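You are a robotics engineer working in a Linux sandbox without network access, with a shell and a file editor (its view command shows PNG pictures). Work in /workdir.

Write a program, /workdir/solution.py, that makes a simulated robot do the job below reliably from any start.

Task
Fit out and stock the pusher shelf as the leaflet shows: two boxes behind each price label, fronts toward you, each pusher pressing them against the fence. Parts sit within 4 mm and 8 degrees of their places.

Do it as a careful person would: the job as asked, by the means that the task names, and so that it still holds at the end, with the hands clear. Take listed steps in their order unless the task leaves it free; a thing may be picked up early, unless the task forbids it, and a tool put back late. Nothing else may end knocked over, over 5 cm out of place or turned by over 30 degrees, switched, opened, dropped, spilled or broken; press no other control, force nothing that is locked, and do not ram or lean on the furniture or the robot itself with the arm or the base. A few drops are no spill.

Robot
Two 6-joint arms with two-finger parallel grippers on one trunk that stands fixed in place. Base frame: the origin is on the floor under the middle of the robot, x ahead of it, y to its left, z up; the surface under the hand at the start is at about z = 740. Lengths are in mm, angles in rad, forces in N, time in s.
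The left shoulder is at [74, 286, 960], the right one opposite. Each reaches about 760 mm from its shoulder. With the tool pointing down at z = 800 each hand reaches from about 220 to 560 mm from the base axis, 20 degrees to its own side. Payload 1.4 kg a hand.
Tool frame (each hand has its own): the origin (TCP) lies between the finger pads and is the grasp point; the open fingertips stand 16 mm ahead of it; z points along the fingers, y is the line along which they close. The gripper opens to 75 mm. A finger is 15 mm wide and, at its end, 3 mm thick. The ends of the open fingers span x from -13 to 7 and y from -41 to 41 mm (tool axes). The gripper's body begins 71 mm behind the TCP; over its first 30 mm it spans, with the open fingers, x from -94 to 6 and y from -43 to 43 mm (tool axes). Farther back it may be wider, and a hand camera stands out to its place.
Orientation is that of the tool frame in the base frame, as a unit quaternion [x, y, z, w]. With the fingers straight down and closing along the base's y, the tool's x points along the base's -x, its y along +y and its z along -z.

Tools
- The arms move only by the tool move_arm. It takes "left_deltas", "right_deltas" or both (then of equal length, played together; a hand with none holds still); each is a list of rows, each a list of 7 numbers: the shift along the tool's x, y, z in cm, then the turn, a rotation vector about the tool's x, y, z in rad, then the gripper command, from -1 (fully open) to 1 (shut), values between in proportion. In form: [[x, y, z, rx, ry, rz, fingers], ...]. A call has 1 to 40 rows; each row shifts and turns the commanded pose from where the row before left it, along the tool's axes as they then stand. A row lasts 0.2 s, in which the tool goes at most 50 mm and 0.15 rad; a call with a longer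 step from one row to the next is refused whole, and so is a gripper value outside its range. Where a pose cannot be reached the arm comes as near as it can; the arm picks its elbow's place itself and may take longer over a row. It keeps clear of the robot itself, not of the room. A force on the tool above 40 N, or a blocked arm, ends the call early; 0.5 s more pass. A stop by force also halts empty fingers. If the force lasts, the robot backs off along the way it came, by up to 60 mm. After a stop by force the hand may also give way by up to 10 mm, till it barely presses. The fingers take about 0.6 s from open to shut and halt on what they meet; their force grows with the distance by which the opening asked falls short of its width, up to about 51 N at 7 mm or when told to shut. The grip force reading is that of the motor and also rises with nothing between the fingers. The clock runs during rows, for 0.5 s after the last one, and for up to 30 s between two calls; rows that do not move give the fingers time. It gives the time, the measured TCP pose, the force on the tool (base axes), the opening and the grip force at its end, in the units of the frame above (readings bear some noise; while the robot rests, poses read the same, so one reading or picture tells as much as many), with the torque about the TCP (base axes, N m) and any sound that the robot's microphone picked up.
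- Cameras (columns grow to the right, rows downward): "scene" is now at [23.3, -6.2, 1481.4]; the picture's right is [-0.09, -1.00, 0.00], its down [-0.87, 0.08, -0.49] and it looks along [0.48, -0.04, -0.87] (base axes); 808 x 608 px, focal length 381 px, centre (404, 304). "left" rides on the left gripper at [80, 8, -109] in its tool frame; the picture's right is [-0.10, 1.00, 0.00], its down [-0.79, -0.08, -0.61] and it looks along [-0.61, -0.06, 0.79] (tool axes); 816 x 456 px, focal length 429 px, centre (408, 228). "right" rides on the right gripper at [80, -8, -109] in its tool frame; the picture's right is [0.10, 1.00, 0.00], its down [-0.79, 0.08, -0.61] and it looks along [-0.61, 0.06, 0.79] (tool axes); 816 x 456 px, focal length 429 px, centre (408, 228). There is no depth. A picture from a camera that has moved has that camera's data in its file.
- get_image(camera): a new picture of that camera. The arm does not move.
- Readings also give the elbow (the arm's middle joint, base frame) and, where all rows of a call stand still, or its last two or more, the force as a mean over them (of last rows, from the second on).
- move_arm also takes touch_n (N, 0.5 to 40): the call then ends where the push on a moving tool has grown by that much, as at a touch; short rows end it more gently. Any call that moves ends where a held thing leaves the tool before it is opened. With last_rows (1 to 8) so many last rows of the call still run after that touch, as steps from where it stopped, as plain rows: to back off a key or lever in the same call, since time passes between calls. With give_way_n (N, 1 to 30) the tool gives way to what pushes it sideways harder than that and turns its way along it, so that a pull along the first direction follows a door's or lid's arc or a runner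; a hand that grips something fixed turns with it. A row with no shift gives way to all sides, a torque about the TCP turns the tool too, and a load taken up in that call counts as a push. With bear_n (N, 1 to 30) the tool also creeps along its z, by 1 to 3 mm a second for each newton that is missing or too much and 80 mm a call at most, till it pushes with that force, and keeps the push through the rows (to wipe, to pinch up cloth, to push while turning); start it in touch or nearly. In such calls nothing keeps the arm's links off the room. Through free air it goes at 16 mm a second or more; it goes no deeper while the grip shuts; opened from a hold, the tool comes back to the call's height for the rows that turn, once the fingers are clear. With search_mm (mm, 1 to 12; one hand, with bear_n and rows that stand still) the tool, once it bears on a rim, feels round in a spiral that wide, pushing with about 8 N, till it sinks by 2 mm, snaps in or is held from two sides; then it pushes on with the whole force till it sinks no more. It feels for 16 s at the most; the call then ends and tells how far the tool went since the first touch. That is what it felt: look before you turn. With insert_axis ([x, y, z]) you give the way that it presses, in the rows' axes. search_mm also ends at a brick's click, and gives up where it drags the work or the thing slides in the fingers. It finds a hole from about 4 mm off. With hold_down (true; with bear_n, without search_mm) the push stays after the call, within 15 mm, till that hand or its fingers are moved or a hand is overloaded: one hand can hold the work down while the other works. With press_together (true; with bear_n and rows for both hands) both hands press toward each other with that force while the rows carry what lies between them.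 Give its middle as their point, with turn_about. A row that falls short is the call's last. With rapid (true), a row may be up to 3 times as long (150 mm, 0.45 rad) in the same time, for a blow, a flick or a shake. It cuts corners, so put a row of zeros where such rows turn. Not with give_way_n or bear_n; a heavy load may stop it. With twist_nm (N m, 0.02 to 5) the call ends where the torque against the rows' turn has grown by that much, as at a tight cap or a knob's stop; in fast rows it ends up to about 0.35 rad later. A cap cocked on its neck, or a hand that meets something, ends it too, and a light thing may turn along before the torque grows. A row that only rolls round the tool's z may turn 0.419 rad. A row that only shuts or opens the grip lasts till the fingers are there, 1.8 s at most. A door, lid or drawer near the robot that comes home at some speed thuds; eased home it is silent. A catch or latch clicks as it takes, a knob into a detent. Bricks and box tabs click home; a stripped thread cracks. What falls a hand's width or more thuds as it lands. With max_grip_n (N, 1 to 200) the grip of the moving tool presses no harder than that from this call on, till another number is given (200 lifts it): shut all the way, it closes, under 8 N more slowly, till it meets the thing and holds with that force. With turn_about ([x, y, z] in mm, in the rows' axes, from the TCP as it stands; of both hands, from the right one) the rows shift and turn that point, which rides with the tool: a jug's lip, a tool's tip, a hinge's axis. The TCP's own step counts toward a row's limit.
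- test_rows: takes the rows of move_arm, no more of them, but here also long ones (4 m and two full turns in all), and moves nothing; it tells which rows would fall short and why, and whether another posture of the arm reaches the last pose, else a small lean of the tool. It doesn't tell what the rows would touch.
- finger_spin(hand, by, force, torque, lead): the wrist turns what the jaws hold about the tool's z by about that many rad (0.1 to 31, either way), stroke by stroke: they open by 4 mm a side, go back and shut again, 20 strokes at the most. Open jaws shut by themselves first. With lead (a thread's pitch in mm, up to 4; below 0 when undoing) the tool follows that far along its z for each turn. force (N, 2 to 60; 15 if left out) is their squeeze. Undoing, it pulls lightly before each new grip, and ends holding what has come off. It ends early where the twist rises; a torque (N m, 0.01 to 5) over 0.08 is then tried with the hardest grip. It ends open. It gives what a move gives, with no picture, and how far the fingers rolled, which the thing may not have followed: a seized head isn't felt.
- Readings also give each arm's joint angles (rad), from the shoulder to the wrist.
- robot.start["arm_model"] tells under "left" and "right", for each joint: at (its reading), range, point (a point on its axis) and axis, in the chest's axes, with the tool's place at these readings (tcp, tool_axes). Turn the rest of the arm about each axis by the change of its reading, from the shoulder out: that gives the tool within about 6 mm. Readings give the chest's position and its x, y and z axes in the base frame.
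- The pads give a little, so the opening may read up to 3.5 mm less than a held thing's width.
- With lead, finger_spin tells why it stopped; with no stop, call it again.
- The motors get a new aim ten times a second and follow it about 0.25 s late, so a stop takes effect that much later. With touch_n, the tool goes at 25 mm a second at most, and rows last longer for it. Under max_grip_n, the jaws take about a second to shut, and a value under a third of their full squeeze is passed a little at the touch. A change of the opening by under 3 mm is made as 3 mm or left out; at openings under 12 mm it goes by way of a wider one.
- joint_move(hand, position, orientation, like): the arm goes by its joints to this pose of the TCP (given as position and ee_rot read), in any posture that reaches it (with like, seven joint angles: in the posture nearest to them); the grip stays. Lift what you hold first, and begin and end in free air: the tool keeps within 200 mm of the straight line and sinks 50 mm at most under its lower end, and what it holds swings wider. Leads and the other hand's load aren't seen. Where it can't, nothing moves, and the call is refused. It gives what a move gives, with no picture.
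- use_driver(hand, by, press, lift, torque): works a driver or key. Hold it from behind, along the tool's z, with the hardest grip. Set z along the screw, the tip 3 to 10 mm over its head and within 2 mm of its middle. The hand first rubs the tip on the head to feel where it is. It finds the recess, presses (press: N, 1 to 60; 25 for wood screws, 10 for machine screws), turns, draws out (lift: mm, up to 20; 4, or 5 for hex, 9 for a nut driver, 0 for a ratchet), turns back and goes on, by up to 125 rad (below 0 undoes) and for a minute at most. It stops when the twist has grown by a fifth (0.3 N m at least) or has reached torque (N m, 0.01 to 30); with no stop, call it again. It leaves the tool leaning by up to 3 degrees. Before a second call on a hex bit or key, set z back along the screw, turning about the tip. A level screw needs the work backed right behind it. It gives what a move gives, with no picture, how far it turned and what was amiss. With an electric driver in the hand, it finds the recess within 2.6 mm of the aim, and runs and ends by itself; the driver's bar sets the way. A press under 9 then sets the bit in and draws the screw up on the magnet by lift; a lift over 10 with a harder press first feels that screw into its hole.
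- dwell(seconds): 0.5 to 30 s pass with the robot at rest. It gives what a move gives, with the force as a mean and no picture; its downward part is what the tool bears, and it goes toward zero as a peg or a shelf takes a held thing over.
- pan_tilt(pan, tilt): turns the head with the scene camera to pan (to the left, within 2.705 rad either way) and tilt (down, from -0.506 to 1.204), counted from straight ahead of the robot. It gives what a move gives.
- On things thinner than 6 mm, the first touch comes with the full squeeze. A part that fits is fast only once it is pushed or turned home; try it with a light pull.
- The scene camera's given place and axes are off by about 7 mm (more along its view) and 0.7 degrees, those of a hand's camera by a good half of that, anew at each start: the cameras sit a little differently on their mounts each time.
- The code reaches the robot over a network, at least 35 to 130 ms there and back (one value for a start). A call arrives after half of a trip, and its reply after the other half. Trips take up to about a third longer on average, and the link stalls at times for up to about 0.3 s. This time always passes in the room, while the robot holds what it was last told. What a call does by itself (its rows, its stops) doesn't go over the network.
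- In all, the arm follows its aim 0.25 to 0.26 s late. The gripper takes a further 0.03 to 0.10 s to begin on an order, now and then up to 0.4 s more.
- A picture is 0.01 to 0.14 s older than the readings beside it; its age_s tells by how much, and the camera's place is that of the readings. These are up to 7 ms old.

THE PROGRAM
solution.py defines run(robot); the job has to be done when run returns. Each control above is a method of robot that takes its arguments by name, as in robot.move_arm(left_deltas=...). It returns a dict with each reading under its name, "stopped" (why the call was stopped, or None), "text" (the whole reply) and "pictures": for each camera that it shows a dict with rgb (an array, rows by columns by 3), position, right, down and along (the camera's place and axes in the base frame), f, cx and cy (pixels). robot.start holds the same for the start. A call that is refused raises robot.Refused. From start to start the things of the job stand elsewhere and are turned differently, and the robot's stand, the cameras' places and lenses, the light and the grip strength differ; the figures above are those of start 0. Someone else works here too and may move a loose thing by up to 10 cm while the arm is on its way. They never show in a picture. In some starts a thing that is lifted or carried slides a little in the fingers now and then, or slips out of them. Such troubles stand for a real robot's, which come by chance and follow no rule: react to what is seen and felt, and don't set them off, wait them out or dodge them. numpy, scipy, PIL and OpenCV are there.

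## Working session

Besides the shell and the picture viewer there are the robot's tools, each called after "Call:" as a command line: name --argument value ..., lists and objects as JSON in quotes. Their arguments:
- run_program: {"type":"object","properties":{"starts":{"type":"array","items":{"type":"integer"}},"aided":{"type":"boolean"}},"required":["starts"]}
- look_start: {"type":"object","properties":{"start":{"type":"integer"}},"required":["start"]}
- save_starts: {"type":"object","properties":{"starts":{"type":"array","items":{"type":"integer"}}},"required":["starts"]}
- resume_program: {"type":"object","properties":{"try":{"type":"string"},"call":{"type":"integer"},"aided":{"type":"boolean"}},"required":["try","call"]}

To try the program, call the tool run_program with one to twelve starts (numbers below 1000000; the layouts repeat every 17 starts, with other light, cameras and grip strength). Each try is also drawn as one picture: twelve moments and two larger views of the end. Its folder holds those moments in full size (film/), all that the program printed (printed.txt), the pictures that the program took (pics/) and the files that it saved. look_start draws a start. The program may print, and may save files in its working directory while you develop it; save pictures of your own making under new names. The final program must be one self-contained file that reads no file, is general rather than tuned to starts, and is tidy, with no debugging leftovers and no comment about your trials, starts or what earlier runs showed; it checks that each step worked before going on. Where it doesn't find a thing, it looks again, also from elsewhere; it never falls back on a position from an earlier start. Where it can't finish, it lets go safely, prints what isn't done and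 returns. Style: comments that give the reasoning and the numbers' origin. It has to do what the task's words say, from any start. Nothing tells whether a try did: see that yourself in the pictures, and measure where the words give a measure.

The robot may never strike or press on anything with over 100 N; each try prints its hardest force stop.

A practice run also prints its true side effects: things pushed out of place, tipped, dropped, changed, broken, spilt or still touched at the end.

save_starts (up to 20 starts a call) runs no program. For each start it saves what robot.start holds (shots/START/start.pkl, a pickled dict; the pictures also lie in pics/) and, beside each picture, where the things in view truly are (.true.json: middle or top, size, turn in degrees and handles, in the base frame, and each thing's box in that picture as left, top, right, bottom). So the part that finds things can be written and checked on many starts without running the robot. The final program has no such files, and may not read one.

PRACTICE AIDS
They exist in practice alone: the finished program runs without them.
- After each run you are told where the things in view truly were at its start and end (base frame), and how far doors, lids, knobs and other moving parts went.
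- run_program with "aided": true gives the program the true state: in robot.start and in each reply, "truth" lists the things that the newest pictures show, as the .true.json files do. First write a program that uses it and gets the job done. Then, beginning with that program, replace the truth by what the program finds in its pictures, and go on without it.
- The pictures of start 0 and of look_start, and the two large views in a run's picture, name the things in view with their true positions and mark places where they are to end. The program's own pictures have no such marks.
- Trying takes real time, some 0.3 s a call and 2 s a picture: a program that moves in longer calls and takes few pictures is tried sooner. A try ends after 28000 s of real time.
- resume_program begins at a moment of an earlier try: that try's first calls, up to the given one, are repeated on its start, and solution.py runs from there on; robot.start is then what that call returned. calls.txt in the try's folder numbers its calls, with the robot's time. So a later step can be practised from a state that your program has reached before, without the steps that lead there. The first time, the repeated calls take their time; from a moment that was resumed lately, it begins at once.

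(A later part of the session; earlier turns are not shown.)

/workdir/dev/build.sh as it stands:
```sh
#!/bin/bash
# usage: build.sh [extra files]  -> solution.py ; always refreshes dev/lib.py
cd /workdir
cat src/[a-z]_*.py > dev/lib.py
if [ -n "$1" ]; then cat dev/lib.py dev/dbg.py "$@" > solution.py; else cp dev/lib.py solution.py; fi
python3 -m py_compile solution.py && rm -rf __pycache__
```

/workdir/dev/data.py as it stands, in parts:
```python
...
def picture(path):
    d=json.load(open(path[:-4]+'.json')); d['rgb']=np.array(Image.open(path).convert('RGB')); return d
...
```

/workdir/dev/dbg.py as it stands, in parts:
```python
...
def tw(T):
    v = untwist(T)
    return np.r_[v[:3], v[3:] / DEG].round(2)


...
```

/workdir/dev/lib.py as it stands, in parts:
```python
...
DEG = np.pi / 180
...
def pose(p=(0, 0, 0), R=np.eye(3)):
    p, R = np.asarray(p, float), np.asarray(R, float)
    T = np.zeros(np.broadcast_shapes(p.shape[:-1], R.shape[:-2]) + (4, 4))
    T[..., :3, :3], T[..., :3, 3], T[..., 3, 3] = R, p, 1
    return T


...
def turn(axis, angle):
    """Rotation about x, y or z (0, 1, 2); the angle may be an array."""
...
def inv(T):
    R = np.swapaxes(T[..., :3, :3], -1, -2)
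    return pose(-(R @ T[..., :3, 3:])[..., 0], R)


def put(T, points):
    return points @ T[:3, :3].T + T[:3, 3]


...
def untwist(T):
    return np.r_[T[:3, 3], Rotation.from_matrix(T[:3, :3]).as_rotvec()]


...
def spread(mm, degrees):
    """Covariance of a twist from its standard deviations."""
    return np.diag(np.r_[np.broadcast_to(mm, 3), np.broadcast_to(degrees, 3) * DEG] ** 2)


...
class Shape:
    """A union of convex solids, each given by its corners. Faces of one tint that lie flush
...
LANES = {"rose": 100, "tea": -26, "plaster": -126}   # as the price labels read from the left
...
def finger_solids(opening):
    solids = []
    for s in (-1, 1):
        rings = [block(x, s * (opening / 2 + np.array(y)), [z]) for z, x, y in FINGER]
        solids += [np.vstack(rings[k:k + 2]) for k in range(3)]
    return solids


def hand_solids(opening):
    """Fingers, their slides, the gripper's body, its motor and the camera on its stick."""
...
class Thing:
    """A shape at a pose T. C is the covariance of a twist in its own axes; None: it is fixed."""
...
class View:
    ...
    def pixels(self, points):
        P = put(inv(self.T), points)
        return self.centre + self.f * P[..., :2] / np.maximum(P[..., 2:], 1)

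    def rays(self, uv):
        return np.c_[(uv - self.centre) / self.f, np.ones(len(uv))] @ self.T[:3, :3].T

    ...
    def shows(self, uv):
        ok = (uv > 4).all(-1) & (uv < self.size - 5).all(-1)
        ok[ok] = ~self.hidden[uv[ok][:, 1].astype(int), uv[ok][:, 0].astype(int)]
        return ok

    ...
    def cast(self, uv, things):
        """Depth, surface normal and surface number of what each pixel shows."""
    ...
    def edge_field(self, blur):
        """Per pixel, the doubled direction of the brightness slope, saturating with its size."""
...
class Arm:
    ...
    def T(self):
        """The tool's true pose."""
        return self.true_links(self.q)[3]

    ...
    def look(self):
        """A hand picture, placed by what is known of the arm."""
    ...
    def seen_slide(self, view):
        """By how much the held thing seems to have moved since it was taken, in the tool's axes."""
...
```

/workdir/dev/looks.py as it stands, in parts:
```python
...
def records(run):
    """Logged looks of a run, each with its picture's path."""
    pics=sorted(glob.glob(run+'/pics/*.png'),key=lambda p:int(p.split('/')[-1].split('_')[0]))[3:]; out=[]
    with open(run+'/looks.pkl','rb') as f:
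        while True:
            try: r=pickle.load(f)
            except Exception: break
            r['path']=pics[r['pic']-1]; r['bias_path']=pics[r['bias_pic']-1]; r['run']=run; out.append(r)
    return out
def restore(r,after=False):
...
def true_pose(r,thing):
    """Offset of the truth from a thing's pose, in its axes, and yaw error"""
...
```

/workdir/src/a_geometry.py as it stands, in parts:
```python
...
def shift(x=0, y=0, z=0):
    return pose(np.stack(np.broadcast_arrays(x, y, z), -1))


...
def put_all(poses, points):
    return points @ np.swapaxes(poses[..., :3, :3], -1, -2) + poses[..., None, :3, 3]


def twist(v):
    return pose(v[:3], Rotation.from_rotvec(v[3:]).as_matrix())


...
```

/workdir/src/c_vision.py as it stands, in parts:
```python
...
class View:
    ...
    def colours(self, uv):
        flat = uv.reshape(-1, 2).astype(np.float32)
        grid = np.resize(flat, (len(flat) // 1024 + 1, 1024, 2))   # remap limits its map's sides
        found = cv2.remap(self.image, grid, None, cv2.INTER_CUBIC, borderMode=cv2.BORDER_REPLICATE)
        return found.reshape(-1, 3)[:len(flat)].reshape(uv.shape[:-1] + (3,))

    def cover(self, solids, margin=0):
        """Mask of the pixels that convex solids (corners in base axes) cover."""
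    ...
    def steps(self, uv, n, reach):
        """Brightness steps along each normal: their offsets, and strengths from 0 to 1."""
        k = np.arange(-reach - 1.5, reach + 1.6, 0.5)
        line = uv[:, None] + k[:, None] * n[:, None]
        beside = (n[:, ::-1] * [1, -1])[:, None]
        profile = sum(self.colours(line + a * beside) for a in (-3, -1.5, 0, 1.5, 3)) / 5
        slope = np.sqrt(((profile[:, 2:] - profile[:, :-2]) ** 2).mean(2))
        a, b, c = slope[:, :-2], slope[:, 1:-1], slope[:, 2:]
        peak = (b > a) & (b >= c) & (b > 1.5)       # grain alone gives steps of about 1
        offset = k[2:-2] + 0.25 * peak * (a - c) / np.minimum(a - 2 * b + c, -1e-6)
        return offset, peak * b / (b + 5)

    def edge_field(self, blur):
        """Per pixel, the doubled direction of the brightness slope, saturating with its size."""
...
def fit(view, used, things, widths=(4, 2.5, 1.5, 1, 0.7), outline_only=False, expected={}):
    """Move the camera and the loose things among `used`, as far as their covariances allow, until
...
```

View /tmp/a.png

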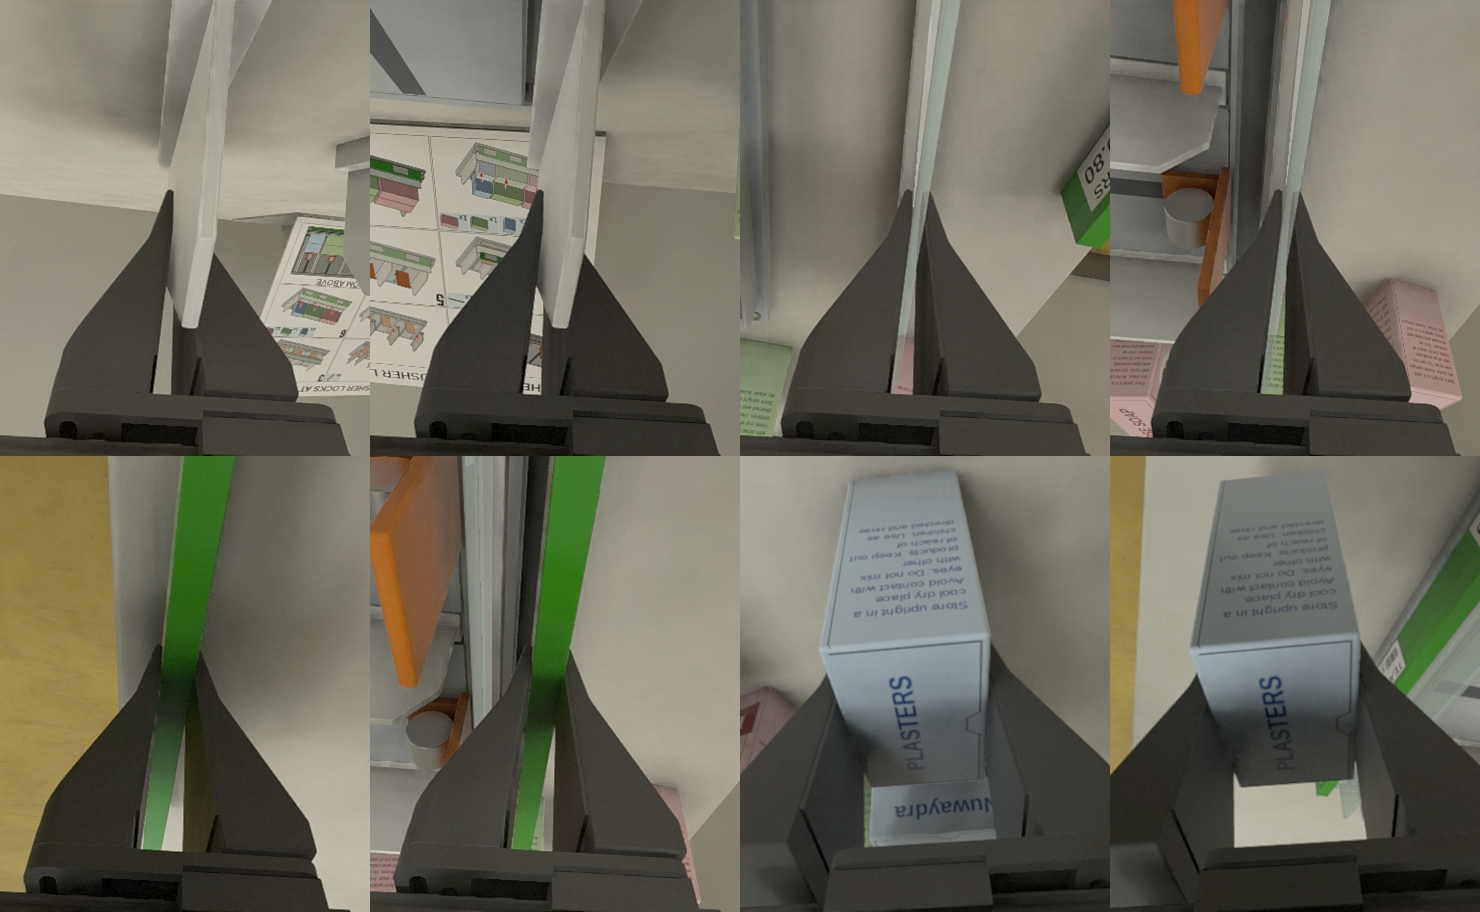

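```bash
cd /workdir; python3 - <<'E'
import re
p='src/c_vision.py'; s=open(p).read()
old=s[s.index("        profile = sum(self.colours(line"):s.index("        offset = k[2:-2] + 0.25")]
new='''        profile = sum(self.colours(line + a * beside) for a in (-3, -1.5, 0, 1.5, 3)) / 5
        # The root evens out light and shade; a change of hue counts more than one of brightness.
        root = 22 * np.sqrt(np.maximum(profile, 1))
        change = root[:, 2:] - root[:, :-2]
        slope = np.hypot(change.mean(2), 2.5 * change.std(2))
        a, b, c = slope[:, :-2], slope[:, 1:-1], slope[:, 2:]
        peak = (b > a) & (b >= c) & (b > 2)         # grain alone gives steps of about 1
'''
s=s.replace(old,new); open(p,'w').write(s)
E
dev/build.sh dev/log.py
cat > dev/heldtest.py <<'E'
exec(open('/workdir/dev/looks.py').read())
def held_records(pattern):
    for run in sorted(glob.glob('/workdir/runs/'+pattern)):
        if not glob.glob(run+'/looks.pkl'): continue
        for r in records(run):
            if r['held']: yield r
def truth_slide(r,arm):
    """true centre minus the centre by the first grip, in tool axes"""
    t=Thing(arm.held.kind,r['T']@inv(arm.camera_seat)@arm.first_grip); tp=true_pose(r,t)
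    if tp is None: return None
    return arm.first_grip[:3,:3]@tp[0],tp[2],np.degrees(np.arccos(min(1,t.T[2,2])))
E
cat > /tmp/t.py <<'E'
exec(open('/workdir/dev/heldtest.py').read())
def est(arm,view):
    kind=arm.held.kind
    shape=Shape([put(arm.first_grip,s) for s in arm.held.shape.solids])
    fingers=Thing('fingers',pose(),shape=Shape(finger_solids(arm.opening)))
    view.T=arm.camera_seat; view.hidden=view.cover(hand_solids(arm.opening)[6:8],4)
    down=-arm.T[2,:3]; res=[]
    for sunk,pitch in itertools.product((0,8,16),(-16,-8,0,8,16)):
        view.T,view.C=arm.camera_seat,spread(0.15,0.1)
        t=Thing('held',pose(sunk*down)@turn(1,pitch*DEG),spread((7,0.6,9),(0.6,9,0.6)),shape)
        m,c=fit(view,[t],[t,fingers],(8,5,3,2,1.2,0.7),expected={t:pose()})
        res.append((m[0]-0.002*np.abs(untwist(t.T)/[1,1,1,DEG,DEG,DEG]).sum(),t.T,c[0]))
    return max(res,key=lambda r:r[0])
rows=[]
for k,r in enumerate(held_records('021_*')):
    if k%2!=int(sys.argv[1]): continue
    rep,arm,w,_=restore(r)
    if arm.held.kind not in LANES: continue
    v=arm.look(); old=tw(arm.seen_slide(v)); m,T,c=est(arm,v); rep.pic=picture(r['bias_path']); mb,Tb,cb=est(arm,arm.look())
    ts=truth_slide(r,arm)
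    f=lambda T: tw(T)[[0,2,4]].round(1)
    print(r['run'][-2:],r['call'],arm.held.kind[:4],'old',old[[0,2,4]].round(1),'oldb',f(arm.bias),'new',f(T),round(m,2),'newb',f(Tb),round(mb,2),'true',ts and ts[0][[0,2]].round(0),ts and (ts[1],round(ts[2])))
E
export OMP_NUM_THREADS=1; time (python3 /tmp/t.py 0 > /tmp/o0 & python3 /tmp/t.py 1 >/tmp/o1; wait); sort -k1,1n -k2,2n /tmp/o0 /tmp/o1 | tr -s ' ' | awk 'NR%2==0' | head -50
```

```text
43 540 plas old [-0.6 -3.3 -2.4] oldb [3.7 9.7 0.8] new [-1.2 -0.7 0.3] 0.53 newb [-1. -0.4 -0. ] 0.55 true [ 2. -2.] (1, 0)
43 561 plas old [ 3.5 9.3 -0.4] oldb [3.7 9.7 0.8] new [ 0.2 -1.5 0. ] 0.46 newb [-1. -0.4 -0. ] 0.55 true [ 1. -1.] (0, 0)
43 568 plas old [-0.3 -0.6 0.7] oldb [3.7 9.7 0.8] new [-0.3 -0.6 0.7] 0.51 newb [-1. -0.5 -0. ] 0.55 true [ 0. -1.] (2, 2)
43 647 rose old [-2. -0.5 0.7] oldb [-2.5 -0.1 0.3] new [-3.1 -0.3 2.6] 0.5 newb [-3.1 -0.4 2.6] 0.5 true [-2. -1.] (1, 1)
43 718 plas old [-1.8 -0. -0. ] oldb [-2. -0.5 -0.8] new [-3.4 -0.2 1.5] 0.6 newb [-3. -0.2 1.1] 0.62 true [-2. -1.] (1, 1)
43 787 rose old [-2.9 -0.4 2.8] oldb [-2.3 -0. 0.3] new [ 3.6 -0.1 1.3] 0.58 newb [-3.2 -0.2 2.3] 0.52 true [-1. -1.] (1, 1)
43 832 tea old [0.1 0.5 0.2] oldb [-2.2 5.3 -5. ] new [-0.3 -0.4 -0.7] 0.62 newb [-0.3 -0. -0.4] 0.68 true [0. 2.] (4, 4)
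44 426 plas old [-3.2 0.1 1.2] oldb [-1.5 -0.5 -0.5] new [-2.4 0.4 -0.9] 0.53 newb [-2.1 -0.7 1.1] 0.58 true [-1. -2.] (1, 1)
44 500 rose old [ 2. -1.5 0.5] oldb [ 1.4 -0.6 0.5] new [ 3.8 -1.2 2.1] 0.46 newb [ 4.9 -0.4 0.6] 0.47 true [ 5. -3.] (1, 1)
44 543 tea old [-3.2 0.4 0.5] oldb [-3.8 2.6 4. ] new [4.6 0.3 0.5] 0.49 newb [2.2 4. 0.3] 0.5 true [-1. 0.] (4, 4)
44 614 plas old [-1.6 0.7 1.8] oldb [-0.6 -0.3 -0.2] new [-1.2 -0.3 1.6] 0.59 newb [-0.8 -0.5 1.2] 0.57 true [-0. -2.] (1, 1)
44 685 rose old [ 1.2 -0.1 -0.2] oldb [ 1.8 0.1 -0.8] new [ 1.8 0.2 -0.2] 0.79 newb [ 1.8 0.1 -0.6] 0.71 true [-1. -2.] (12, 12)
44 729 tea old [-0.8 2. -8.7] oldb [0. 0. 0.] new [-7. -1.8 7.2] 0.29 newb [11.2 5.3 -0.9] 0.15 true [ -8. -12.] (8, 8)
45 496 plas old [-1.6 -1. -0. ] oldb [-1.6 -1. 0.1] new [-1.8 -0.8 -0.1] 0.73 newb [-1.6 -1.1 0. ] 0.71 true [ 8. -8.] (1, 0)
45 581 tea old [-0.4 -0.2 0. ] oldb [-0.3 0. -0.2] new [-0.4 -0.2 0.1] 0.72 newb [-1.6 2.1 -1.3] 0.58 true [ 2. -1.] (2, 1)
45 605 tea old [ 4.6 17.2 0.1] oldb [-0.3 0. -0.2] new [ 2.2 4.9 -6.9] 0.14 newb [-1.6 2.1 -1.3] 0.58 true [-16. 7.] (52, 1)
45 934 plas old [-3.4 8.3 -2. ] oldb [-3.2 -0.4 -0.8] new [-3.9 -1.2 0.6] 0.62 newb [-4. -1. 0.6] 0.68 true [-4. -2.] (1, 0)
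45 1012 rose old [-0.6 -2.6 -6.6] oldb [-1.8 -3.8 -2.8] new [-3.1 -3.4 -5.9] 0.81 newb [-5.1 -3.8 -0.1] 0.77 true [-5. -2.] (7, 3)
45 1038 rose old [-6.1 3.7 0.8] oldb [-1.8 -3.8 -2.8] new [-5.1 1.7 1.5] 0.3 newb [-5.1 -3.8 -0.1] 0.77 true [3. 0.] (27, 3)
45 1044 rose old [-3.9 3.9 -0.9] oldb [-1.8 -3.8 -2.8] new [-5.1 1.9 1.6] 0.29 newb [-5.1 -3.8 -0.3] 0.76 true [ 3. -1.] (19, 5)
45 1123 tea old [-0.7 2.4 6.9] oldb [-0.1 0.2 0.4] new [-0.2 2.7 6.5] 0.72 newb [-0.1 0.2 0.4] 0.69 true [13. -4.] (14, 12)
45 1146 tea old [ 5.4 -4.5 8.6] oldb [-0.1 0.2 0.4] new [ 9.4 -0.4 16.1] 0.27 newb [-0.1 0.2 0.4] 0.69 true [23. -5.] (30, 8)
45 1153 tea old [ 5.1 -4.2 8.6] oldb [-0.1 0.2 0.4] new [ 5.5 -4.6 8.6] 0.29 newb [-0.1 0.2 0.4] 0.69 true [24. -5.] (30, 9)
46 549 plas old [ 1.5 -3.8 0.1] oldb [-1.4 -0.2 -1.5] new [-1.6 -0.8 -0.1] 0.68 newb [-1.8 -0.7 -0.1] 0.64 true [ 3. -5.] (0, 0)
46 602 rose old [5.6 7.3 0.2] oldb [-1.4 -0.2 -0.7] new [ 2.4 -0.8 0.6] 0.63 newb [ 2.6 -0.8 0.9] 0.66 true [-0. -2.] (1, 1)
46 656 tea old [-1.8 1.2 -1.2] oldb [-1.7 2.1 -1.2] new [ 4. -0.1 -3.5] 0.64 newb [ 4.5 -0.6 -0.2] 0.47 true [-5. 0.] (7, 9)
46 726 plas old [-0.2 -0.2 0.1] oldb [-2.2 0.6 1.6] new [-1.6 0.4 1.3] 0.67 newb [-1.8 0.5 1.1] 0.65 true [ 0. -1.] (1, 0)
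46 775 rose old [ 0.1 6.9 -0.1] oldb [0.1 1.6 0.6] new [ 3. -0.3 1.2] 0.63 newb [ 3.7 -0. 0.5] 0.66 true [-4. -1.] (1, 0)
46 822 tea old [-0.2 -0.4 -0.1] oldb [-0.3 -0.2 -0.5] new [-0.8 -1.5 -1.1] 0.54 newb [ 0. -0.6 -0.4] 0.62 true [ 1. -2.] (1, 1)
48 555 plas old [-1.2 -1. -2.9] oldb [-2.8 0. -1.5] new [-2.3 -0.4 -0.9] 0.66 newb [-2.6 -0.1 -1.2] 0.6 true [-1. -1.] (17, 17)
48 598 rose old [ 0. 4.2 -3.5] oldb [0.4 1.1 0.2] new [-0.5 0. 0.6] 0.59 newb [-1.2 3.4 0.5] 0.64 true [-1. -1.] (2, 1)
48 641 tea old [0.1 1. 0.4] oldb [-0.1 1.5 0. ] new [0. 3.8 0.5] 0.63 newb [3.3 0.4 0.9] 0.66 true [-2. -1.] (1, 1)
48 717 plas old [-0.3 -0.3 -2.5] oldb [-0.6 0.9 -2.2] new [-0. 1.5 0.6] 0.77 newb [-0.2 1.6 -0.6] 0.76 true [-0. -1.] (1, 0)
48 763 rose old [ 0.4 -1.7 0.1] oldb [-1.1 5.1 0.3] new [ 0.3 -1.2 0.8] 0.74 newb [-1. 4.5 -0.3] 0.64 true [ 2. -0.] (0, 0)
48 835 tea old [ 0.1 -4. -2.6] oldb [0. 0. 0.] new [-3.1 -3.4 -2.1] 0.48 newb [ 4.5 -8.4 1.8] 0.26 true [-1. -6.] (2, 2)
52 546 plas old [ 0.2 9.2 -1.3] oldb [-1.2 -0.6 -1.2] new [-1.3 -0.5 -1.3] 0.59 newb [-1.7 -0.8 0.6] 0.58 true [-0. -3.] (1, 1)
52 618 rose old [-0.7 -1. -0.3] oldb [-0.8 -1.2 -0.8] new [ 4.8 -0.6 0.9] 0.56 newb [-1.4 4.7 0.7] 0.55 true [-0. -2.] (1, 1)
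52 726 plas old [-2.4 -1.7 -0.3] oldb [-2.8 -0.5 1.2] new [-2.5 -1.7 -0.3] 0.68 newb [-2.6 -1.6 -0.4] 0.6 true [ 1. -5.] (1, 1)
52 761 plas old [-0.7 0.1 1.1] oldb [-2.5 3.3 -4.2] new [-0.7 0.1 1.3] 0.74 newb [-1.2 2. 1.2] 0.57 true [ 1. -3.] (11, 11)
52 848 tea old [ 1.4 -6.3 -0.4] oldb [0. 0. 0.] new [ 2. -9. 0.6] 0.73 newb [ 8.6 15. 4.6] 0.31 true [-1. -9.] (1, 1)
52 903 tea old [ 0.9 -4.3 0.2] oldb [ 0.7 -3.3 0.1] new [ 1.1 -5. 0.1] 0.72 newb [ 1.1 -4.9 -0.2] 0.72 true [ 3. -5.] (1, 1)
52 944 tea old [ 0.5 3.1 -0.3] oldb [-0.8 6.1 0.3] new [-0.1 -2.7 -0.3] 0.7 newb [ 0.7 -2.5 -0.2] 0.62 true [ 1. -6.] (10, 10)
58 776 plas old [-0.9 4.5 -0.1] oldb [-0.2 -0.9 -0.7] new [-0.4 4.2 -0.5] 0.66 newb [-1.5 -0.5 1.6] 0.64 true [0. 3.] (2, 1)
58 810 plas old [-0.4 1. -0.7] oldb [-1.4 1.7 1.1] new [-1.3 1.7 1.2] 0.71 newb [-1.4 1.7 1.1] 0.68 true [ 1. -1.] (1, 1)
58 853 rose old [-0.8 1.8 -0.9] oldb [-0.9 1.4 -1.3] new [-4.8 1.8 3.4] 0.52 newb [-5.2 2. 3.2] 0.53 true [-4. -0.] (5, 5)
58 878 rose old [ 3.7 16.4 -0.1] oldb [-0.9 1.4 -1.3] new [ -0.7 2.7 -21.1] 0.48 newb [-5.2 2.1 3.2] 0.53 true [-10. -5.] (30, 5)
58 884 rose old [ 1.6 9.9 -5.6] oldb [-0.9 1.4 -1.3] new [ -0.7 2.6 -21.4] 0.47 newb [-5.2 2. 3.2] 0.53 true [-9. -4.] (21, 3)
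58 923 rose old [-3. -3.1 3.3] oldb [-0.9 0.2 -0.4] new [-2.6 -5.1 2.4] 0.57 newb [-2.6 -1.9 -0. ] 0.64 true [-0. -6.] (3, 3)
58 1008 plas old [-1.2 5.1 0.3] oldb [-0.2 0.6 -0.3] new [-0.4 4.8 -1.7] 0.61 newb [-0. 0.6 0. ] 0.66 true [-1. 3.] (2, 1)
58 1047 plas old [ 0.1 0.1 -0.3] oldb [ 0.6 -1.1 -0.4] new [-0.8 -0.1 0.6] 0.73 newb [-0.2 1. -0.3] 0.7 true [ 1. -2.] (1, 0)
real	0m57.331s
user	1m52.697s
sys	0m0.656s
```

```bash
cd /workdir; sed -n 1,75p src/a_geometry.py | grep -v "^$" | head -75; cat > /tmp/t.py <<'E'
exec(open('/workdir/dev/heldtest.py').read())
from scipy.optimize import least_squares
MODE=sys.argv[2]
def features(view,blur):
    if MODE=='edge': return view.edge_field(blur)
    g=np.log(view.image.mean(2).clip(0)+10); b=cv2.GaussianBlur(g,(0,0),1)-cv2.GaussianBlur(g,(0,0),5)
    b=np.tanh(b/0.08)
    if MODE=='band': return cv2.GaussianBlur(b,(0,0),blur)[...,None]
    return np.dstack([view.edge_field(blur),cv2.GaussianBlur(b,(0,0),blur)])
def sample(image,uv):
    flat=uv.reshape(-1,2).astype(np.float32); grid=np.resize(flat,(len(flat)//1024+1,1024,2))
    return cv2.remap(image,grid,None,cv2.INTER_LINEAR).reshape(-1,image.shape[2])[:len(flat)].reshape(uv.shape[:-1]+(-1,))
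BLURS=(4,2,0.8)
class Likeness:
    def __init__(s,view,arm,grip):
        view.T=arm.camera_seat; view.hidden=view.cover(hand_solids(arm.opening)[6:8],4); s.hidden=view.hidden
        grown=Shape([put(grip,x+0.7*np.sign(x-x.mean(0))) for x in arm.held.shape.solids])
        uv=np.indices(view.size//2).T.reshape(-1,2)*2.0; uv=uv[view.shows(uv)]
        depth,normal,surface=view.cast(uv,[Thing('held',pose(),shape=grown),Thing('fingers',pose(),shape=Shape(finger_solids(arm.opening)))])
        F=[features(view,b) for b in BLURS]
        k=np.flatnonzero(surface==0); k=np.random.default_rng(0).permutation(k)[:3000]
        s.points=(view.T[:3,3]+view.rays(uv[k])*depth[k,None]).astype(np.float32); s.values=[sample(f,uv[k]) for f in F]; s.T=view.T
    def slide(s,view):
        view.T=s.T; view.hidden=s.hidden; F=[features(view,b)*~s.hidden[...,None] for b in BLURS]
        def seen(level,T,n): 
            v=sample(F[level],view.pixels(put_all(T,s.points[:n]))); v=v.reshape(len(T),-1); return v/(np.linalg.norm(v,axis=1,keepdims=True)+1e-6)
        def want(level,n): v=s.values[level][:n].ravel(); return v/np.linalg.norm(v)
        x,z,p=np.mgrid[-12:13:2,-8:21:2,-40:41:2].reshape(3,-1)
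        T=(shift(x,0,z)@turn(1,p*DEG)).astype(np.float32)
        score=seen(0,T,400)@want(0,400)-0.001*np.sqrt(x**2+z**2+p**2)
        peaks=np.flatnonzero(score.reshape(13,15,41)==maximum_filter(score.reshape(13,15,41),3)); res=[]
        sig=np.array([10,0.5,10,0.5*DEG,10*DEG,0.5*DEG])
        for T0 in [pose()]+list(T[peaks[np.argsort(-score[peaks])[:3]]]):
            u=untwist(T0.astype(float))/sig
            for level in (1,2):
                w=want(level,3000); u=least_squares(lambda u:np.r_[seen(level,twist(u*sig)[None],3000)[0]-w,0.06*u],u+1e-9,diff_step=None,jac=lambda u:np.array([np.r_[(seen(level,twist((u+d)*sig)[None],3000)[0]-seen(level,twist((u-d)*sig)[None],3000)[0]),0.12*d]/0.04 for d in 0.02*np.eye(6)]).T,max_nfev=12).x
            res.append((seen(2,twist(u*sig)[None],3000)[0]@w-0.0018*u@u,twist(u*sig)))
        return max(res,key=lambda r:r[0])
for k,r in enumerate(held_records('021_*')):
    if k%2!=int(sys.argv[1]): continue
    rep,arm,w,_=restore(r)
    if abs(arm.first_grip[1,1])<0.998 and abs(arm.first_grip[1,0])<0.998: continue
    v=arm.look(); rep.pic=picture(r['bias_path']); t0=time.time(); L=Likeness(arm.look(),arm,arm.first_grip); m,T=L.slide(v)
    ts=truth_slide(r,arm); c=put(arm.first_grip,arm.held.shape.high*[0,0,0.5])
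    print(r['run'][-2:],r['call'],arm.held.kind[:4],*tw(T).round(1),round(m,2),'centre',*(put(T,c)-c)[[0,2]].round(0),'true',*(ts[0][[0,2]].round(0) if ts else (0,0)),*((ts[1],round(ts[2])) if ts else (0,0)),round(time.time()-t0,1))
E
export OMP_NUM_THREADS=1; for m in edge band both; do (python3 /tmp/t.py 0 $m > /tmp/o0 & python3 /tmp/t.py 1 $m >/tmp/o1; wait); sort -k1,1n -k2,2n /tmp/o0 /tmp/o1 > /tmp/$m.txt; done; wc -l /tmp/edge.txt; head -3 /tmp/both.txt
```

```text
"""Fit out and stock the pusher shelf.
The leaflet's steps: four dividers, the fence, the price strip, the pushers back until they lock,
a first row of boxes, a second row, and the pushers let forward against the boxes.
The parts fit with about 1 mm of play while the arms' readings are off by up to 10 mm and
6 degrees, so everything rests on matching the edges of known shapes in the pictures. The shelf
is the reference: each arm learns its own errors from looks at it.
Lengths are in mm. A pose is a 4x4 matrix; a twist is a shift followed by a rotation vector.
"""
import collections
import contextlib
import copy
import functools
import itertools
import cv2
import numpy as np
from scipy.ndimage import maximum_filter
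from scipy.spatial import ConvexHull
from scipy.spatial.transform import Rotation
DEG = np.pi / 180
TABLE = 740.0                                   # height of the table top
SIDE = {"left": 1, "right": -1}
# ------------------------------------------------------------------ poses
def pose(p=(0, 0, 0), R=np.eye(3)):
    p, R = np.asarray(p, float), np.asarray(R, float)
    T = np.zeros(np.broadcast_shapes(p.shape[:-1], R.shape[:-2]) + (4, 4))
    T[..., :3, :3], T[..., :3, 3], T[..., 3, 3] = R, p, 1
    return T
def shift(x=0, y=0, z=0):
    return pose(np.stack(np.broadcast_arrays(x, y, z), -1))
def turn(axis, angle):
    """Rotation about x, y or z (0, 1, 2); the angle may be an array."""
    T = pose(np.zeros(np.shape(angle) + (3,)))
    i, j = (axis + 1) % 3, (axis + 2) % 3
    T[..., i, i] = T[..., j, j] = np.cos(angle)
    T[..., j, i], T[..., i, j] = np.sin(angle), -np.sin(angle)
    return T
def inv(T):
    R = np.swapaxes(T[..., :3, :3], -1, -2)
    return pose(-(R @ T[..., :3, 3:])[..., 0], R)
def put(T, points):
    return points @ T[:3, :3].T + T[:3, 3]
def put_all(poses, points):
    return points @ np.swapaxes(poses[..., :3, :3], -1, -2) + poses[..., None, :3, 3]
def twist(v):
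    return pose(v[:3], Rotation.from_rotvec(v[3:]).as_matrix())
def untwist(T):
    return np.r_[T[:3, 3], Rotation.from_matrix(T[:3, :3]).as_rotvec()]
def blend(A, B, share):
    return A @ twist(untwist(inv(A) @ B) * share)
def spread(mm, degrees):
211 /tmp/edge.txt
42 173 divi 0.0 0.0 0.0 0.0 0.0 0.0 0.91 centre 0.0 0.0 true -4.0 9.0 1 0 2.0
42 216 divi 0.0 0.0 0.0 0.0 0.0 0.0 0.78 centre 0.0 0.0 true -1.0 1.0 3 1 2.0
42 252 divi 0.0 0.0 0.0 0.0 0.0 0.0 0.85 centre 0.0 0.0 true -6.0 12.0 7 6 1.4
```

```bash
cd /workdir; python3 - <<'E'
s=open('/tmp/t.py').read()
a=s.index("                w=want(level,3000); u=least"); b=s.index("            res.append")
s=s[:a]+'''                w=want(level,3000)
                for _ in range(6):
                    h=np.array([0.02,0.2,0.02,0.2,0.02,0.2])
                    v=seen(level,np.array([twist((u+d)*sig) for d in np.vstack([np.zeros(6),np.diag(h),-np.diag(h)])]),3000)
                    J=((v[1:7]-v[7:])/(2*h[:,None])); u=u+np.linalg.solve(J@J.T+0.0036*np.eye(6),1.3*J@(w-v[0])-0.0036*u)
'''+s[b:]
open('/tmp/t.py','w').write(s)
E
export OMP_NUM_THREADS=1; for m in edge band both; do (python3 /tmp/t.py 0 $m > /tmp/o0 & python3 /tmp/t.py 1 $m >/tmp/o1; wait); sort -k1,1n -k2,2n /tmp/o0 /tmp/o1 > /tmp/$m.txt; done
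cat > /tmp/s.py <<'E'
import numpy as np,sys
D={m:[l.split() for l in open(f'/tmp/{m}.txt')] for m in ('edge','band','both')}
for kind in ('divi','fenc','stri','rose','tea','plas'):
    for m,rows in D.items():
        a=np.array([[float(x) for x in r[3:10]] for r in rows if r[2]==kind])
        print(kind,m,len(a),'|x|,|z|,|p| 50/80%:',*[np.percentile(np.abs(a[:,k]),[50,80]).round(1) for k in (0,2,4)],'score',np.percentile(a[:,6],[0,10,50]).round(2))
for k,r in enumerate(D['both']):
    a=np.array([[float(D[m][k][j]) for j in (3,5,7,9)] for m in D])
    if np.abs(a[:,:3]).max()>2.5: print(*r[:3],*[' '.join(map(str,x))+' |' for x in a],*r[10:-1])
E
python3 /tmp/s.py
```

```text
divi edge 67 |x|,|z|,|p| 50/80%: [0.3 0.7] [0.3 1. ] [0.2 1. ] score [0.71 0.79 0.86]
divi band 67 |x|,|z|,|p| 50/80%: [0.3 0.9] [0.8 2.5] [0.4 1. ] score [0.59 0.7  0.85]
divi both 67 |x|,|z|,|p| 50/80%: [0.3 0.7] [0.7 1.6] [0.2 1. ] score [0.62 0.7  0.85]
fenc edge 28 |x|,|z|,|p| 50/80%: [0.7 1.3] [1.2 2.2] [0.3 0.5] score [0.83 0.84 0.9 ]
fenc band 28 |x|,|z|,|p| 50/80%: [1.2 2. ] [2.6 3.5] [0.5 1.2] score [0.46 0.76 0.89]
fenc both 28 |x|,|z|,|p| 50/80%: [1.2 1.9] [2.1 3. ] [0.4 0.7] score [0.58 0.78 0.89]
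stri edge 12 |x|,|z|,|p| 50/80%: [0.3 0.5] [0.5 0.8] [0.2 0.5] score [0.76 0.85 0.9 ]
stri band 12 |x|,|z|,|p| 50/80%: [1.4 2.6] [1.8 3.9] [1.8 3.3] score [0.61 0.67 0.84]
stri both 12 |x|,|z|,|p| 50/80%: [0.8 1.6] [0.8 2.3] [1.2 2.1] score [0.64 0.75 0.84]
rose edge 30 |x|,|z|,|p| 50/80%: [0.1 1.6] [0.1 1.3] [ 0.1 10. ] score [0.68 0.84 0.9 ]
rose band 30 |x|,|z|,|p| 50/80%: [0.1 1.3] [0.1 1.3] [ 0.1 10.2] score [0.43 0.83 0.89]
rose both 30 |x|,|z|,|p| 50/80%: [0.  1.5] [0.  1.3] [ 0.1 10.1] score [0.56 0.84 0.89]
tea edge 38 |x|,|z|,|p| 50/80%: [0.1 6.3] [0.1 1.9] [ 0.2 15.3] score [0.1  0.35 0.84]
tea band 38 |x|,|z|,|p| 50/80%: [0.1 4.7] [0.2 1.8] [ 0.2 33.3] score [0.11 0.17 0.82]
tea both 38 |x|,|z|,|p| 50/80%: [0.1 5.8] [0.2 4.6] [ 0.2 14. ] score [0.1  0.28 0.83]
plas edge 36 |x|,|z|,|p| 50/80%: [0.  0.1] [0.1 0.2] [0.1 0.3] score [0.84 0.87 0.9 ]
plas band 36 |x|,|z|,|p| 50/80%: [0.1 0.1] [0.2 0.3] [0.2 0.5] score [0.6  0.76 0.85]
plas both 36 |x|,|z|,|p| 50/80%: [0.  0.1] [0.1 0.2] [0.1 0.4] score [0.7  0.8  0.87]
42 459 divi 0.7 0.3 5.2 0.74 | 0.8 1.2 6.0 0.68 | 0.8 0.9 5.8 0.69 | centre 2.0 -0.0 true -1.0 -1.0 4 1
42 463 divi 1.7 -1.3 5.2 0.73 | 1.6 -2.8 3.6 0.69 | 1.2 -2.1 3.8 0.69 | centre 2.0 -3.0 true -1.0 -0.0 1 6
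42 786 divi 1.3 -2.3 2.9 0.71 | -0.8 2.5 2.6 0.71 | -1.4 0.1 1.8 0.67 | centre -2.0 -1.0 true -3.0 -2.0 4 0
42 790 divi 1.0 -1.8 2.9 0.72 | -0.8 0.5 0.3 0.69 | 0.2 0.3 4.5 0.68 | centre -0.0 -2.0 true -4.0 -0.0 1 4
42 870 divi 2.4 -1.7 2.6 0.71 | -5.2 4.7 2.0 0.64 | -2.6 6.3 3.9 0.62 | centre -3.0 4.0 true -3.0 -2.0 4 1
42 873 divi 1.8 -0.3 3.7 0.73 | -4.6 4.9 2.2 0.66 | -3.7 3.8 2.2 0.62 | centre -4.0 3.0 true -2.0 -1.0 1 4
43 351 fenc -0.7 1.0 0.3 0.84 | -2.8 5.7 -1.2 0.46 | -2.4 4.2 -0.6 0.58 | centre -3.0 5.0 true -0.0 -0.0 1 0
43 430 stri -0.3 0.6 -0.0 0.86 | 0.1 -0.5 3.1 0.83 | -0.3 0.2 1.6 0.84 | centre 0.0 0.0 true 1.0 -2.0 0 0
44 725 tea -2.9 -1.8 6.5 0.11 | -1.1 22.0 34.2 0.15 | -0.6 -5.3 7.3 0.12 | centre 3.0 -7.0 true -7.0 -11.0 1 1
44 729 tea 2.5 -7.3 9.3 0.1 | 3.4 15.4 33.3 0.11 | -0.4 -6.0 7.1 0.1 | centre 3.0 -8.0 true -8.0 -12.0 8 8
45 115 divi -0.2 0.2 0.4 0.83 | 2.0 -3.6 0.5 0.73 | 0.7 -1.6 0.6 0.74 | centre 1.0 -2.0 true -2.0 0.0 0 0
45 119 divi -0.7 0.8 0.1 0.83 | 1.8 -3.1 -0.0 0.75 | 0.5 -1.3 0.5 0.75 | centre 1.0 -1.0 true -1.0 0.0 1 1
45 162 divi 0.4 -0.4 0.3 0.87 | 1.5 -3.6 -0.9 0.84 | 0.7 -2.0 -0.4 0.85 | centre 1.0 -2.0 true 8.0 -1.0 1 0
45 249 divi 0.5 -1.0 0.4 0.87 | 1.9 -2.7 0.6 0.91 | 1.6 -2.4 0.4 0.9 | centre 2.0 -2.0 true 7.0 -2.0 0 0
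45 402 stri -0.1 1.5 2.3 0.94 | -2.6 4.5 2.1 0.79 | -1.9 3.7 2.2 0.83 | centre -1.0 5.0 true 0.0 2.0 2 1
45 602 tea 6.3 15.1 -40.8 0.41 | 5.6 18.8 -38.2 0.29 | 5.8 17.8 -38.7 0.32 | centre -11.0 19.0 true -15.0 7.0 51 0
45 605 tea 6.3 9.9 -48.5 0.45 | -7.4 7.8 -3.2 0.18 | 5.8 14.3 -43.3 0.34 | centre -13.0 14.0 true -16.0 7.0 52 1
45 964 plas 0.9 2.4 0.7 0.93 | 0.9 2.6 1.0 0.94 | 0.9 2.6 0.9 0.94 | centre 1.0 3.0 true 1.0 1.0 5 5
45 1012 rose 1.2 1.0 -6.5 0.95 | 1.1 1.0 -6.6 0.96 | 1.1 1.0 -6.5 0.96 | centre -2.0 -0.0 true -5.0 -2.0 7 3
45 1016 rose 1.2 1.0 -6.3 0.93 | 1.1 1.1 -6.4 0.95 | 1.1 1.0 -6.4 0.94 | centre -2.0 -0.0 true -4.0 0.0 2 6
45 1038 rose -4.8 -2.6 24.7 0.89 | -5.1 -2.3 24.4 0.9 | -5.0 -2.4 24.5 0.9 | centre 6.0 -1.0 true 3.0 0.0 27 3
45 1041 rose -4.8 -2.6 24.7 0.88 | -5.1 -2.3 24.4 0.89 | -5.0 -2.4 24.5 0.89 | centre 6.0 -1.0 true 3.0 -0.0 22 2
45 1044 rose -4.8 -2.6 24.7 0.88 | -5.1 -2.3 24.4 0.88 | -5.0 -2.4 24.5 0.88 | centre 6.0 -1.0 true 3.0 -1.0 19 5
45 1123 tea -0.3 2.2 6.7 0.79 | -0.3 0.7 4.3 0.49 | -0.6 3.9 8.1 0.63 | centre 5.0 5.0 true 13.0 -4.0 14 12
45 1128 tea -0.9 2.0 9.9 0.76 | -0.8 0.4 -1.4 0.22 | -1.3 3.6 10.8 0.55 | centre 6.0 5.0 true 12.0 -5.0 16 17
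45 1146 tea -7.8 -1.2 40.4 0.54 | -6.0 -0.5 35.3 0.47 | -5.9 -0.7 35.3 0.41 | centre 18.0 0.0 true 23.0 -5.0 30 8
45 1150 tea -7.7 -1.2 40.6 0.54 | -6.0 -0.4 35.4 0.47 | -5.8 -0.6 35.4 0.41 | centre 18.0 0.0 true 23.0 -6.0 29 9
45 1153 tea -7.8 -1.2 40.4 0.54 | -6.0 -0.5 35.3 0.47 | -5.8 -0.7 35.3 0.41 | centre 18.0 0.0 true 24.0 -5.0 30 9
45 1221 tea -0.5 -0.4 3.4 0.8 | 0.0 2.3 5.1 0.64 | 0.0 1.0 4.6 0.68 | centre 2.0 0.0 true 4.0 -4.0 11 10
46 119 divi 0.3 -0.4 -0.2 0.85 | 1.8 -2.6 0.6 0.77 | 1.7 -2.4 0.6 0.78 | centre 2.0 -2.0 true -1.0 -0.0 0 0
46 325 fenc -1.9 2.7 0.3 0.91 | -0.9 0.7 0.9 0.96 | -1.6 2.1 0.6 0.95 | centre -2.0 2.0 true -1.0 0.0 1 1
46 393 stri -0.3 0.6 -0.2 0.92 | 1.4 -1.0 4.8 0.89 | 1.0 -0.6 3.8 0.89 | centre 2.0 -1.0 true -1.0 -1.0 1 0
46 649 tea 0.3 0.4 -4.6 0.75 | 0.7 0.1 -4.2 0.74 | 0.7 0.2 -4.3 0.74 | centre -1.0 0.0 true -5.0 -1.0 6 2
46 656 tea 0.5 0.3 -4.4 0.72 | 0.5 0.3 -4.5 0.75 | 0.5 0.2 -4.4 0.74 | centre -1.0 1.0 true -5.0 0.0 7 9
48 158 divi 0.2 -0.3 0.1 0.85 | 4.7 -7.8 7.6 0.74 | 1.5 -4.3 2.0 0.73 | centre 2.0 -4.0 true -1.0 -1.0 0 0
48 316 fenc 0.7 -1.0 -0.9 0.94 | -0.6 3.1 -2.1 0.94 | -0.3 2.0 -1.7 0.94 | centre -1.0 1.0 true -2.0 -0.0 1 0
48 332 fenc -0.9 1.8 -0.5 0.87 | -0.4 3.1 -2.8 0.81 | 0.1 1.5 -1.8 0.83 | centre -1.0 -0.0 true -2.0 0.0 1 0
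48 407 stri 0.6 -1.3 1.6 0.85 | 2.8 -4.5 3.7 0.83 | 2.2 -3.7 3.4 0.81 | centre 3.0 -7.0 true -3.0 -0.0 0 0
52 174 divi -0.0 -0.1 -0.0 0.82 | 3.9 -6.7 2.9 0.75 | 2.2 -4.1 1.8 0.74 | centre 3.0 -4.0 true 1.0 -1.0 0 0
52 376 fenc -1.5 2.1 0.1 0.84 | -2.1 3.6 -1.4 0.68 | -1.4 2.1 -0.6 0.72 | centre -2.0 2.0 true -1.0 -1.0 0 0
52 412 fenc -0.4 0.4 0.0 0.92 | 0.9 0.4 3.1 0.89 | 1.6 -2.2 0.4 0.89 | centre 2.0 -2.0 true -5.0 -1.0 1 1
52 449 stri -0.0 0.2 0.2 0.76 | 3.1 -4.2 3.3 0.61 | 1.6 -2.4 1.8 0.64 | centre 2.0 -3.0 true -3.0 1.0 0 0
52 848 tea -6.4 -7.3 9.8 0.18 | -1.3 1.0 -4.4 0.12 | 5.8 -5.9 -16.2 0.12 | centre -5.0 -7.0 true -1.0 -9.0 1 1
58 173 divi -1.0 4.0 -1.5 0.85 | 0.5 5.0 0.6 0.88 | -0.3 4.4 -1.1 0.87 | centre -1.0 4.0 true -3.0 8.0 1 1
58 189 divi -3.0 8.7 -3.0 0.83 | 0.2 7.6 0.7 0.7 | -2.2 5.4 -2.3 0.71 | centre -3.0 6.0 true -4.0 8.0 3 1
58 193 divi -2.8 8.2 -2.9 0.83 | -0.1 8.6 0.8 0.69 | -2.6 6.4 -2.6 0.7 | centre -3.0 7.0 true -4.0 9.0 3 1
58 389 fenc 0.8 -1.2 0.1 0.94 | 2.0 -3.3 0.9 0.93 | 1.5 -2.5 0.5 0.93 | centre 2.0 -2.0 true -2.0 -0.0 0 0
58 392 fenc 0.4 -0.6 0.0 0.94 | 2.0 -3.1 0.8 0.92 | 1.9 -3.0 0.8 0.93 | centre 2.0 -2.0 true -1.0 -0.0 3 4
58 410 fenc -1.3 2.5 -0.2 0.85 | -1.3 2.6 0.3 0.84 | -1.5 2.9 -0.1 0.84 | centre -2.0 3.0 true -2.0 -1.0 2 2
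58 413 fenc -1.5 2.9 0.4 0.87 | -0.9 1.7 0.4 0.83 | -1.3 2.5 0.2 0.84 | centre -1.0 3.0 true -0.0 5.0 5 1
58 417 fenc -2.0 3.7 0.0 0.86 | -1.6 2.7 0.6 0.78 | -1.9 3.4 0.3 0.8 | centre -2.0 4.0 true -0.0 5.0 2 2
58 470 fenc -1.2 2.0 -0.6 0.85 | 1.7 -3.0 0.1 0.7 | 0.9 -1.3 -0.1 0.75 | centre 1.0 -1.0 true 3.0 -6.0 1 1
58 567 fenc -0.2 0.6 0.2 0.9 | -1.9 3.3 -0.0 0.88 | -1.1 2.1 -0.0 0.89 | centre -1.0 2.0 true 0.0 5.0 4 1
58 570 fenc -1.8 3.4 0.1 0.89 | -1.9 3.8 -0.3 0.9 | -1.9 3.6 -0.1 0.89 | centre -2.0 3.0 true -0.0 5.0 2 3
58 603 fenc -1.3 2.2 -0.4 0.89 | -3.5 5.7 -0.3 0.89 | -3.0 4.9 -0.6 0.89 | centre -3.0 5.0 true -2.0 -0.0 0 0
58 606 fenc -0.7 1.3 -0.3 0.84 | -4.2 6.3 0.3 0.83 | -1.8 3.0 -0.5 0.82 | centre -2.0 3.0 true -3.0 1.0 2 2
58 609 fenc 1.0 -1.7 0.4 0.93 | -3.0 4.8 -0.1 0.92 | -2.5 3.9 -0.2 0.92 | centre -3.0 4.0 true -3.0 0.0 1 1
58 776 plas 0.5 5.1 -1.9 0.92 | 0.6 4.9 -1.8 0.88 | 0.6 5.0 -1.8 0.9 | centre -0.0 5.0 true 0.0 3.0 2 1
58 780 plas 0.4 5.1 -1.9 0.92 | 0.6 4.9 -1.8 0.89 | 0.6 5.0 -1.8 0.9 | centre -0.0 5.0 true 0.0 3.0 2 1
58 878 rose 3.7 -2.5 -24.0 0.69 | 3.6 -3.2 -25.7 0.58 | 3.5 -3.2 -25.6 0.61 | centre -7.0 -4.0 true -10.0 -5.0 30 5
58 881 rose 3.7 -2.6 -24.0 0.68 | 2.1 -4.2 -30.9 0.43 | 3.2 -3.0 -26.4 0.56 | centre -8.0 -4.0 true -10.0 -5.0 25 1
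58 884 rose 3.4 -2.5 -25.1 0.68 | 2.3 -4.4 -30.7 0.46 | 3.2 -3.2 -26.6 0.57 | centre -8.0 -4.0 true -9.0 -4.0 21 3
58 1008 plas -0.1 3.9 -0.8 0.89 | 0.1 3.8 -0.6 0.84 | 0.0 3.9 -0.7 0.86 | centre -0.0 4.0 true -1.0 3.0 2 1
58 1014 plas -0.1 4.0 -0.7 0.9 | 0.1 3.8 -0.6 0.85 | 0.1 3.8 -0.6 0.87 | centre -0.0 4.0 true 0.0 3.0 2 1
58 1128 tea -15.0 -1.3 -18.9 0.21 | -9.9 11.5 -33.2 0.14 | -8.2 -10.2 5.8 0.18 | centre -3.0 -11.0 true 3.0 -9.0 1 1
58 1215 tea -16.6 -5.0 35.5 0.62 | -15.1 -5.0 36.7 0.61 | -16.5 -5.1 35.5 0.64 | centre -1.0 -13.0 true 8.0 -22.0 33 1
58 1218 tea -16.4 -5.0 35.6 0.6 | -16.1 -5.2 35.7 0.65 | -16.3 -5.1 35.6 0.64 | centre -1.0 -13.0 true 8.0 -23.0 35 2
```

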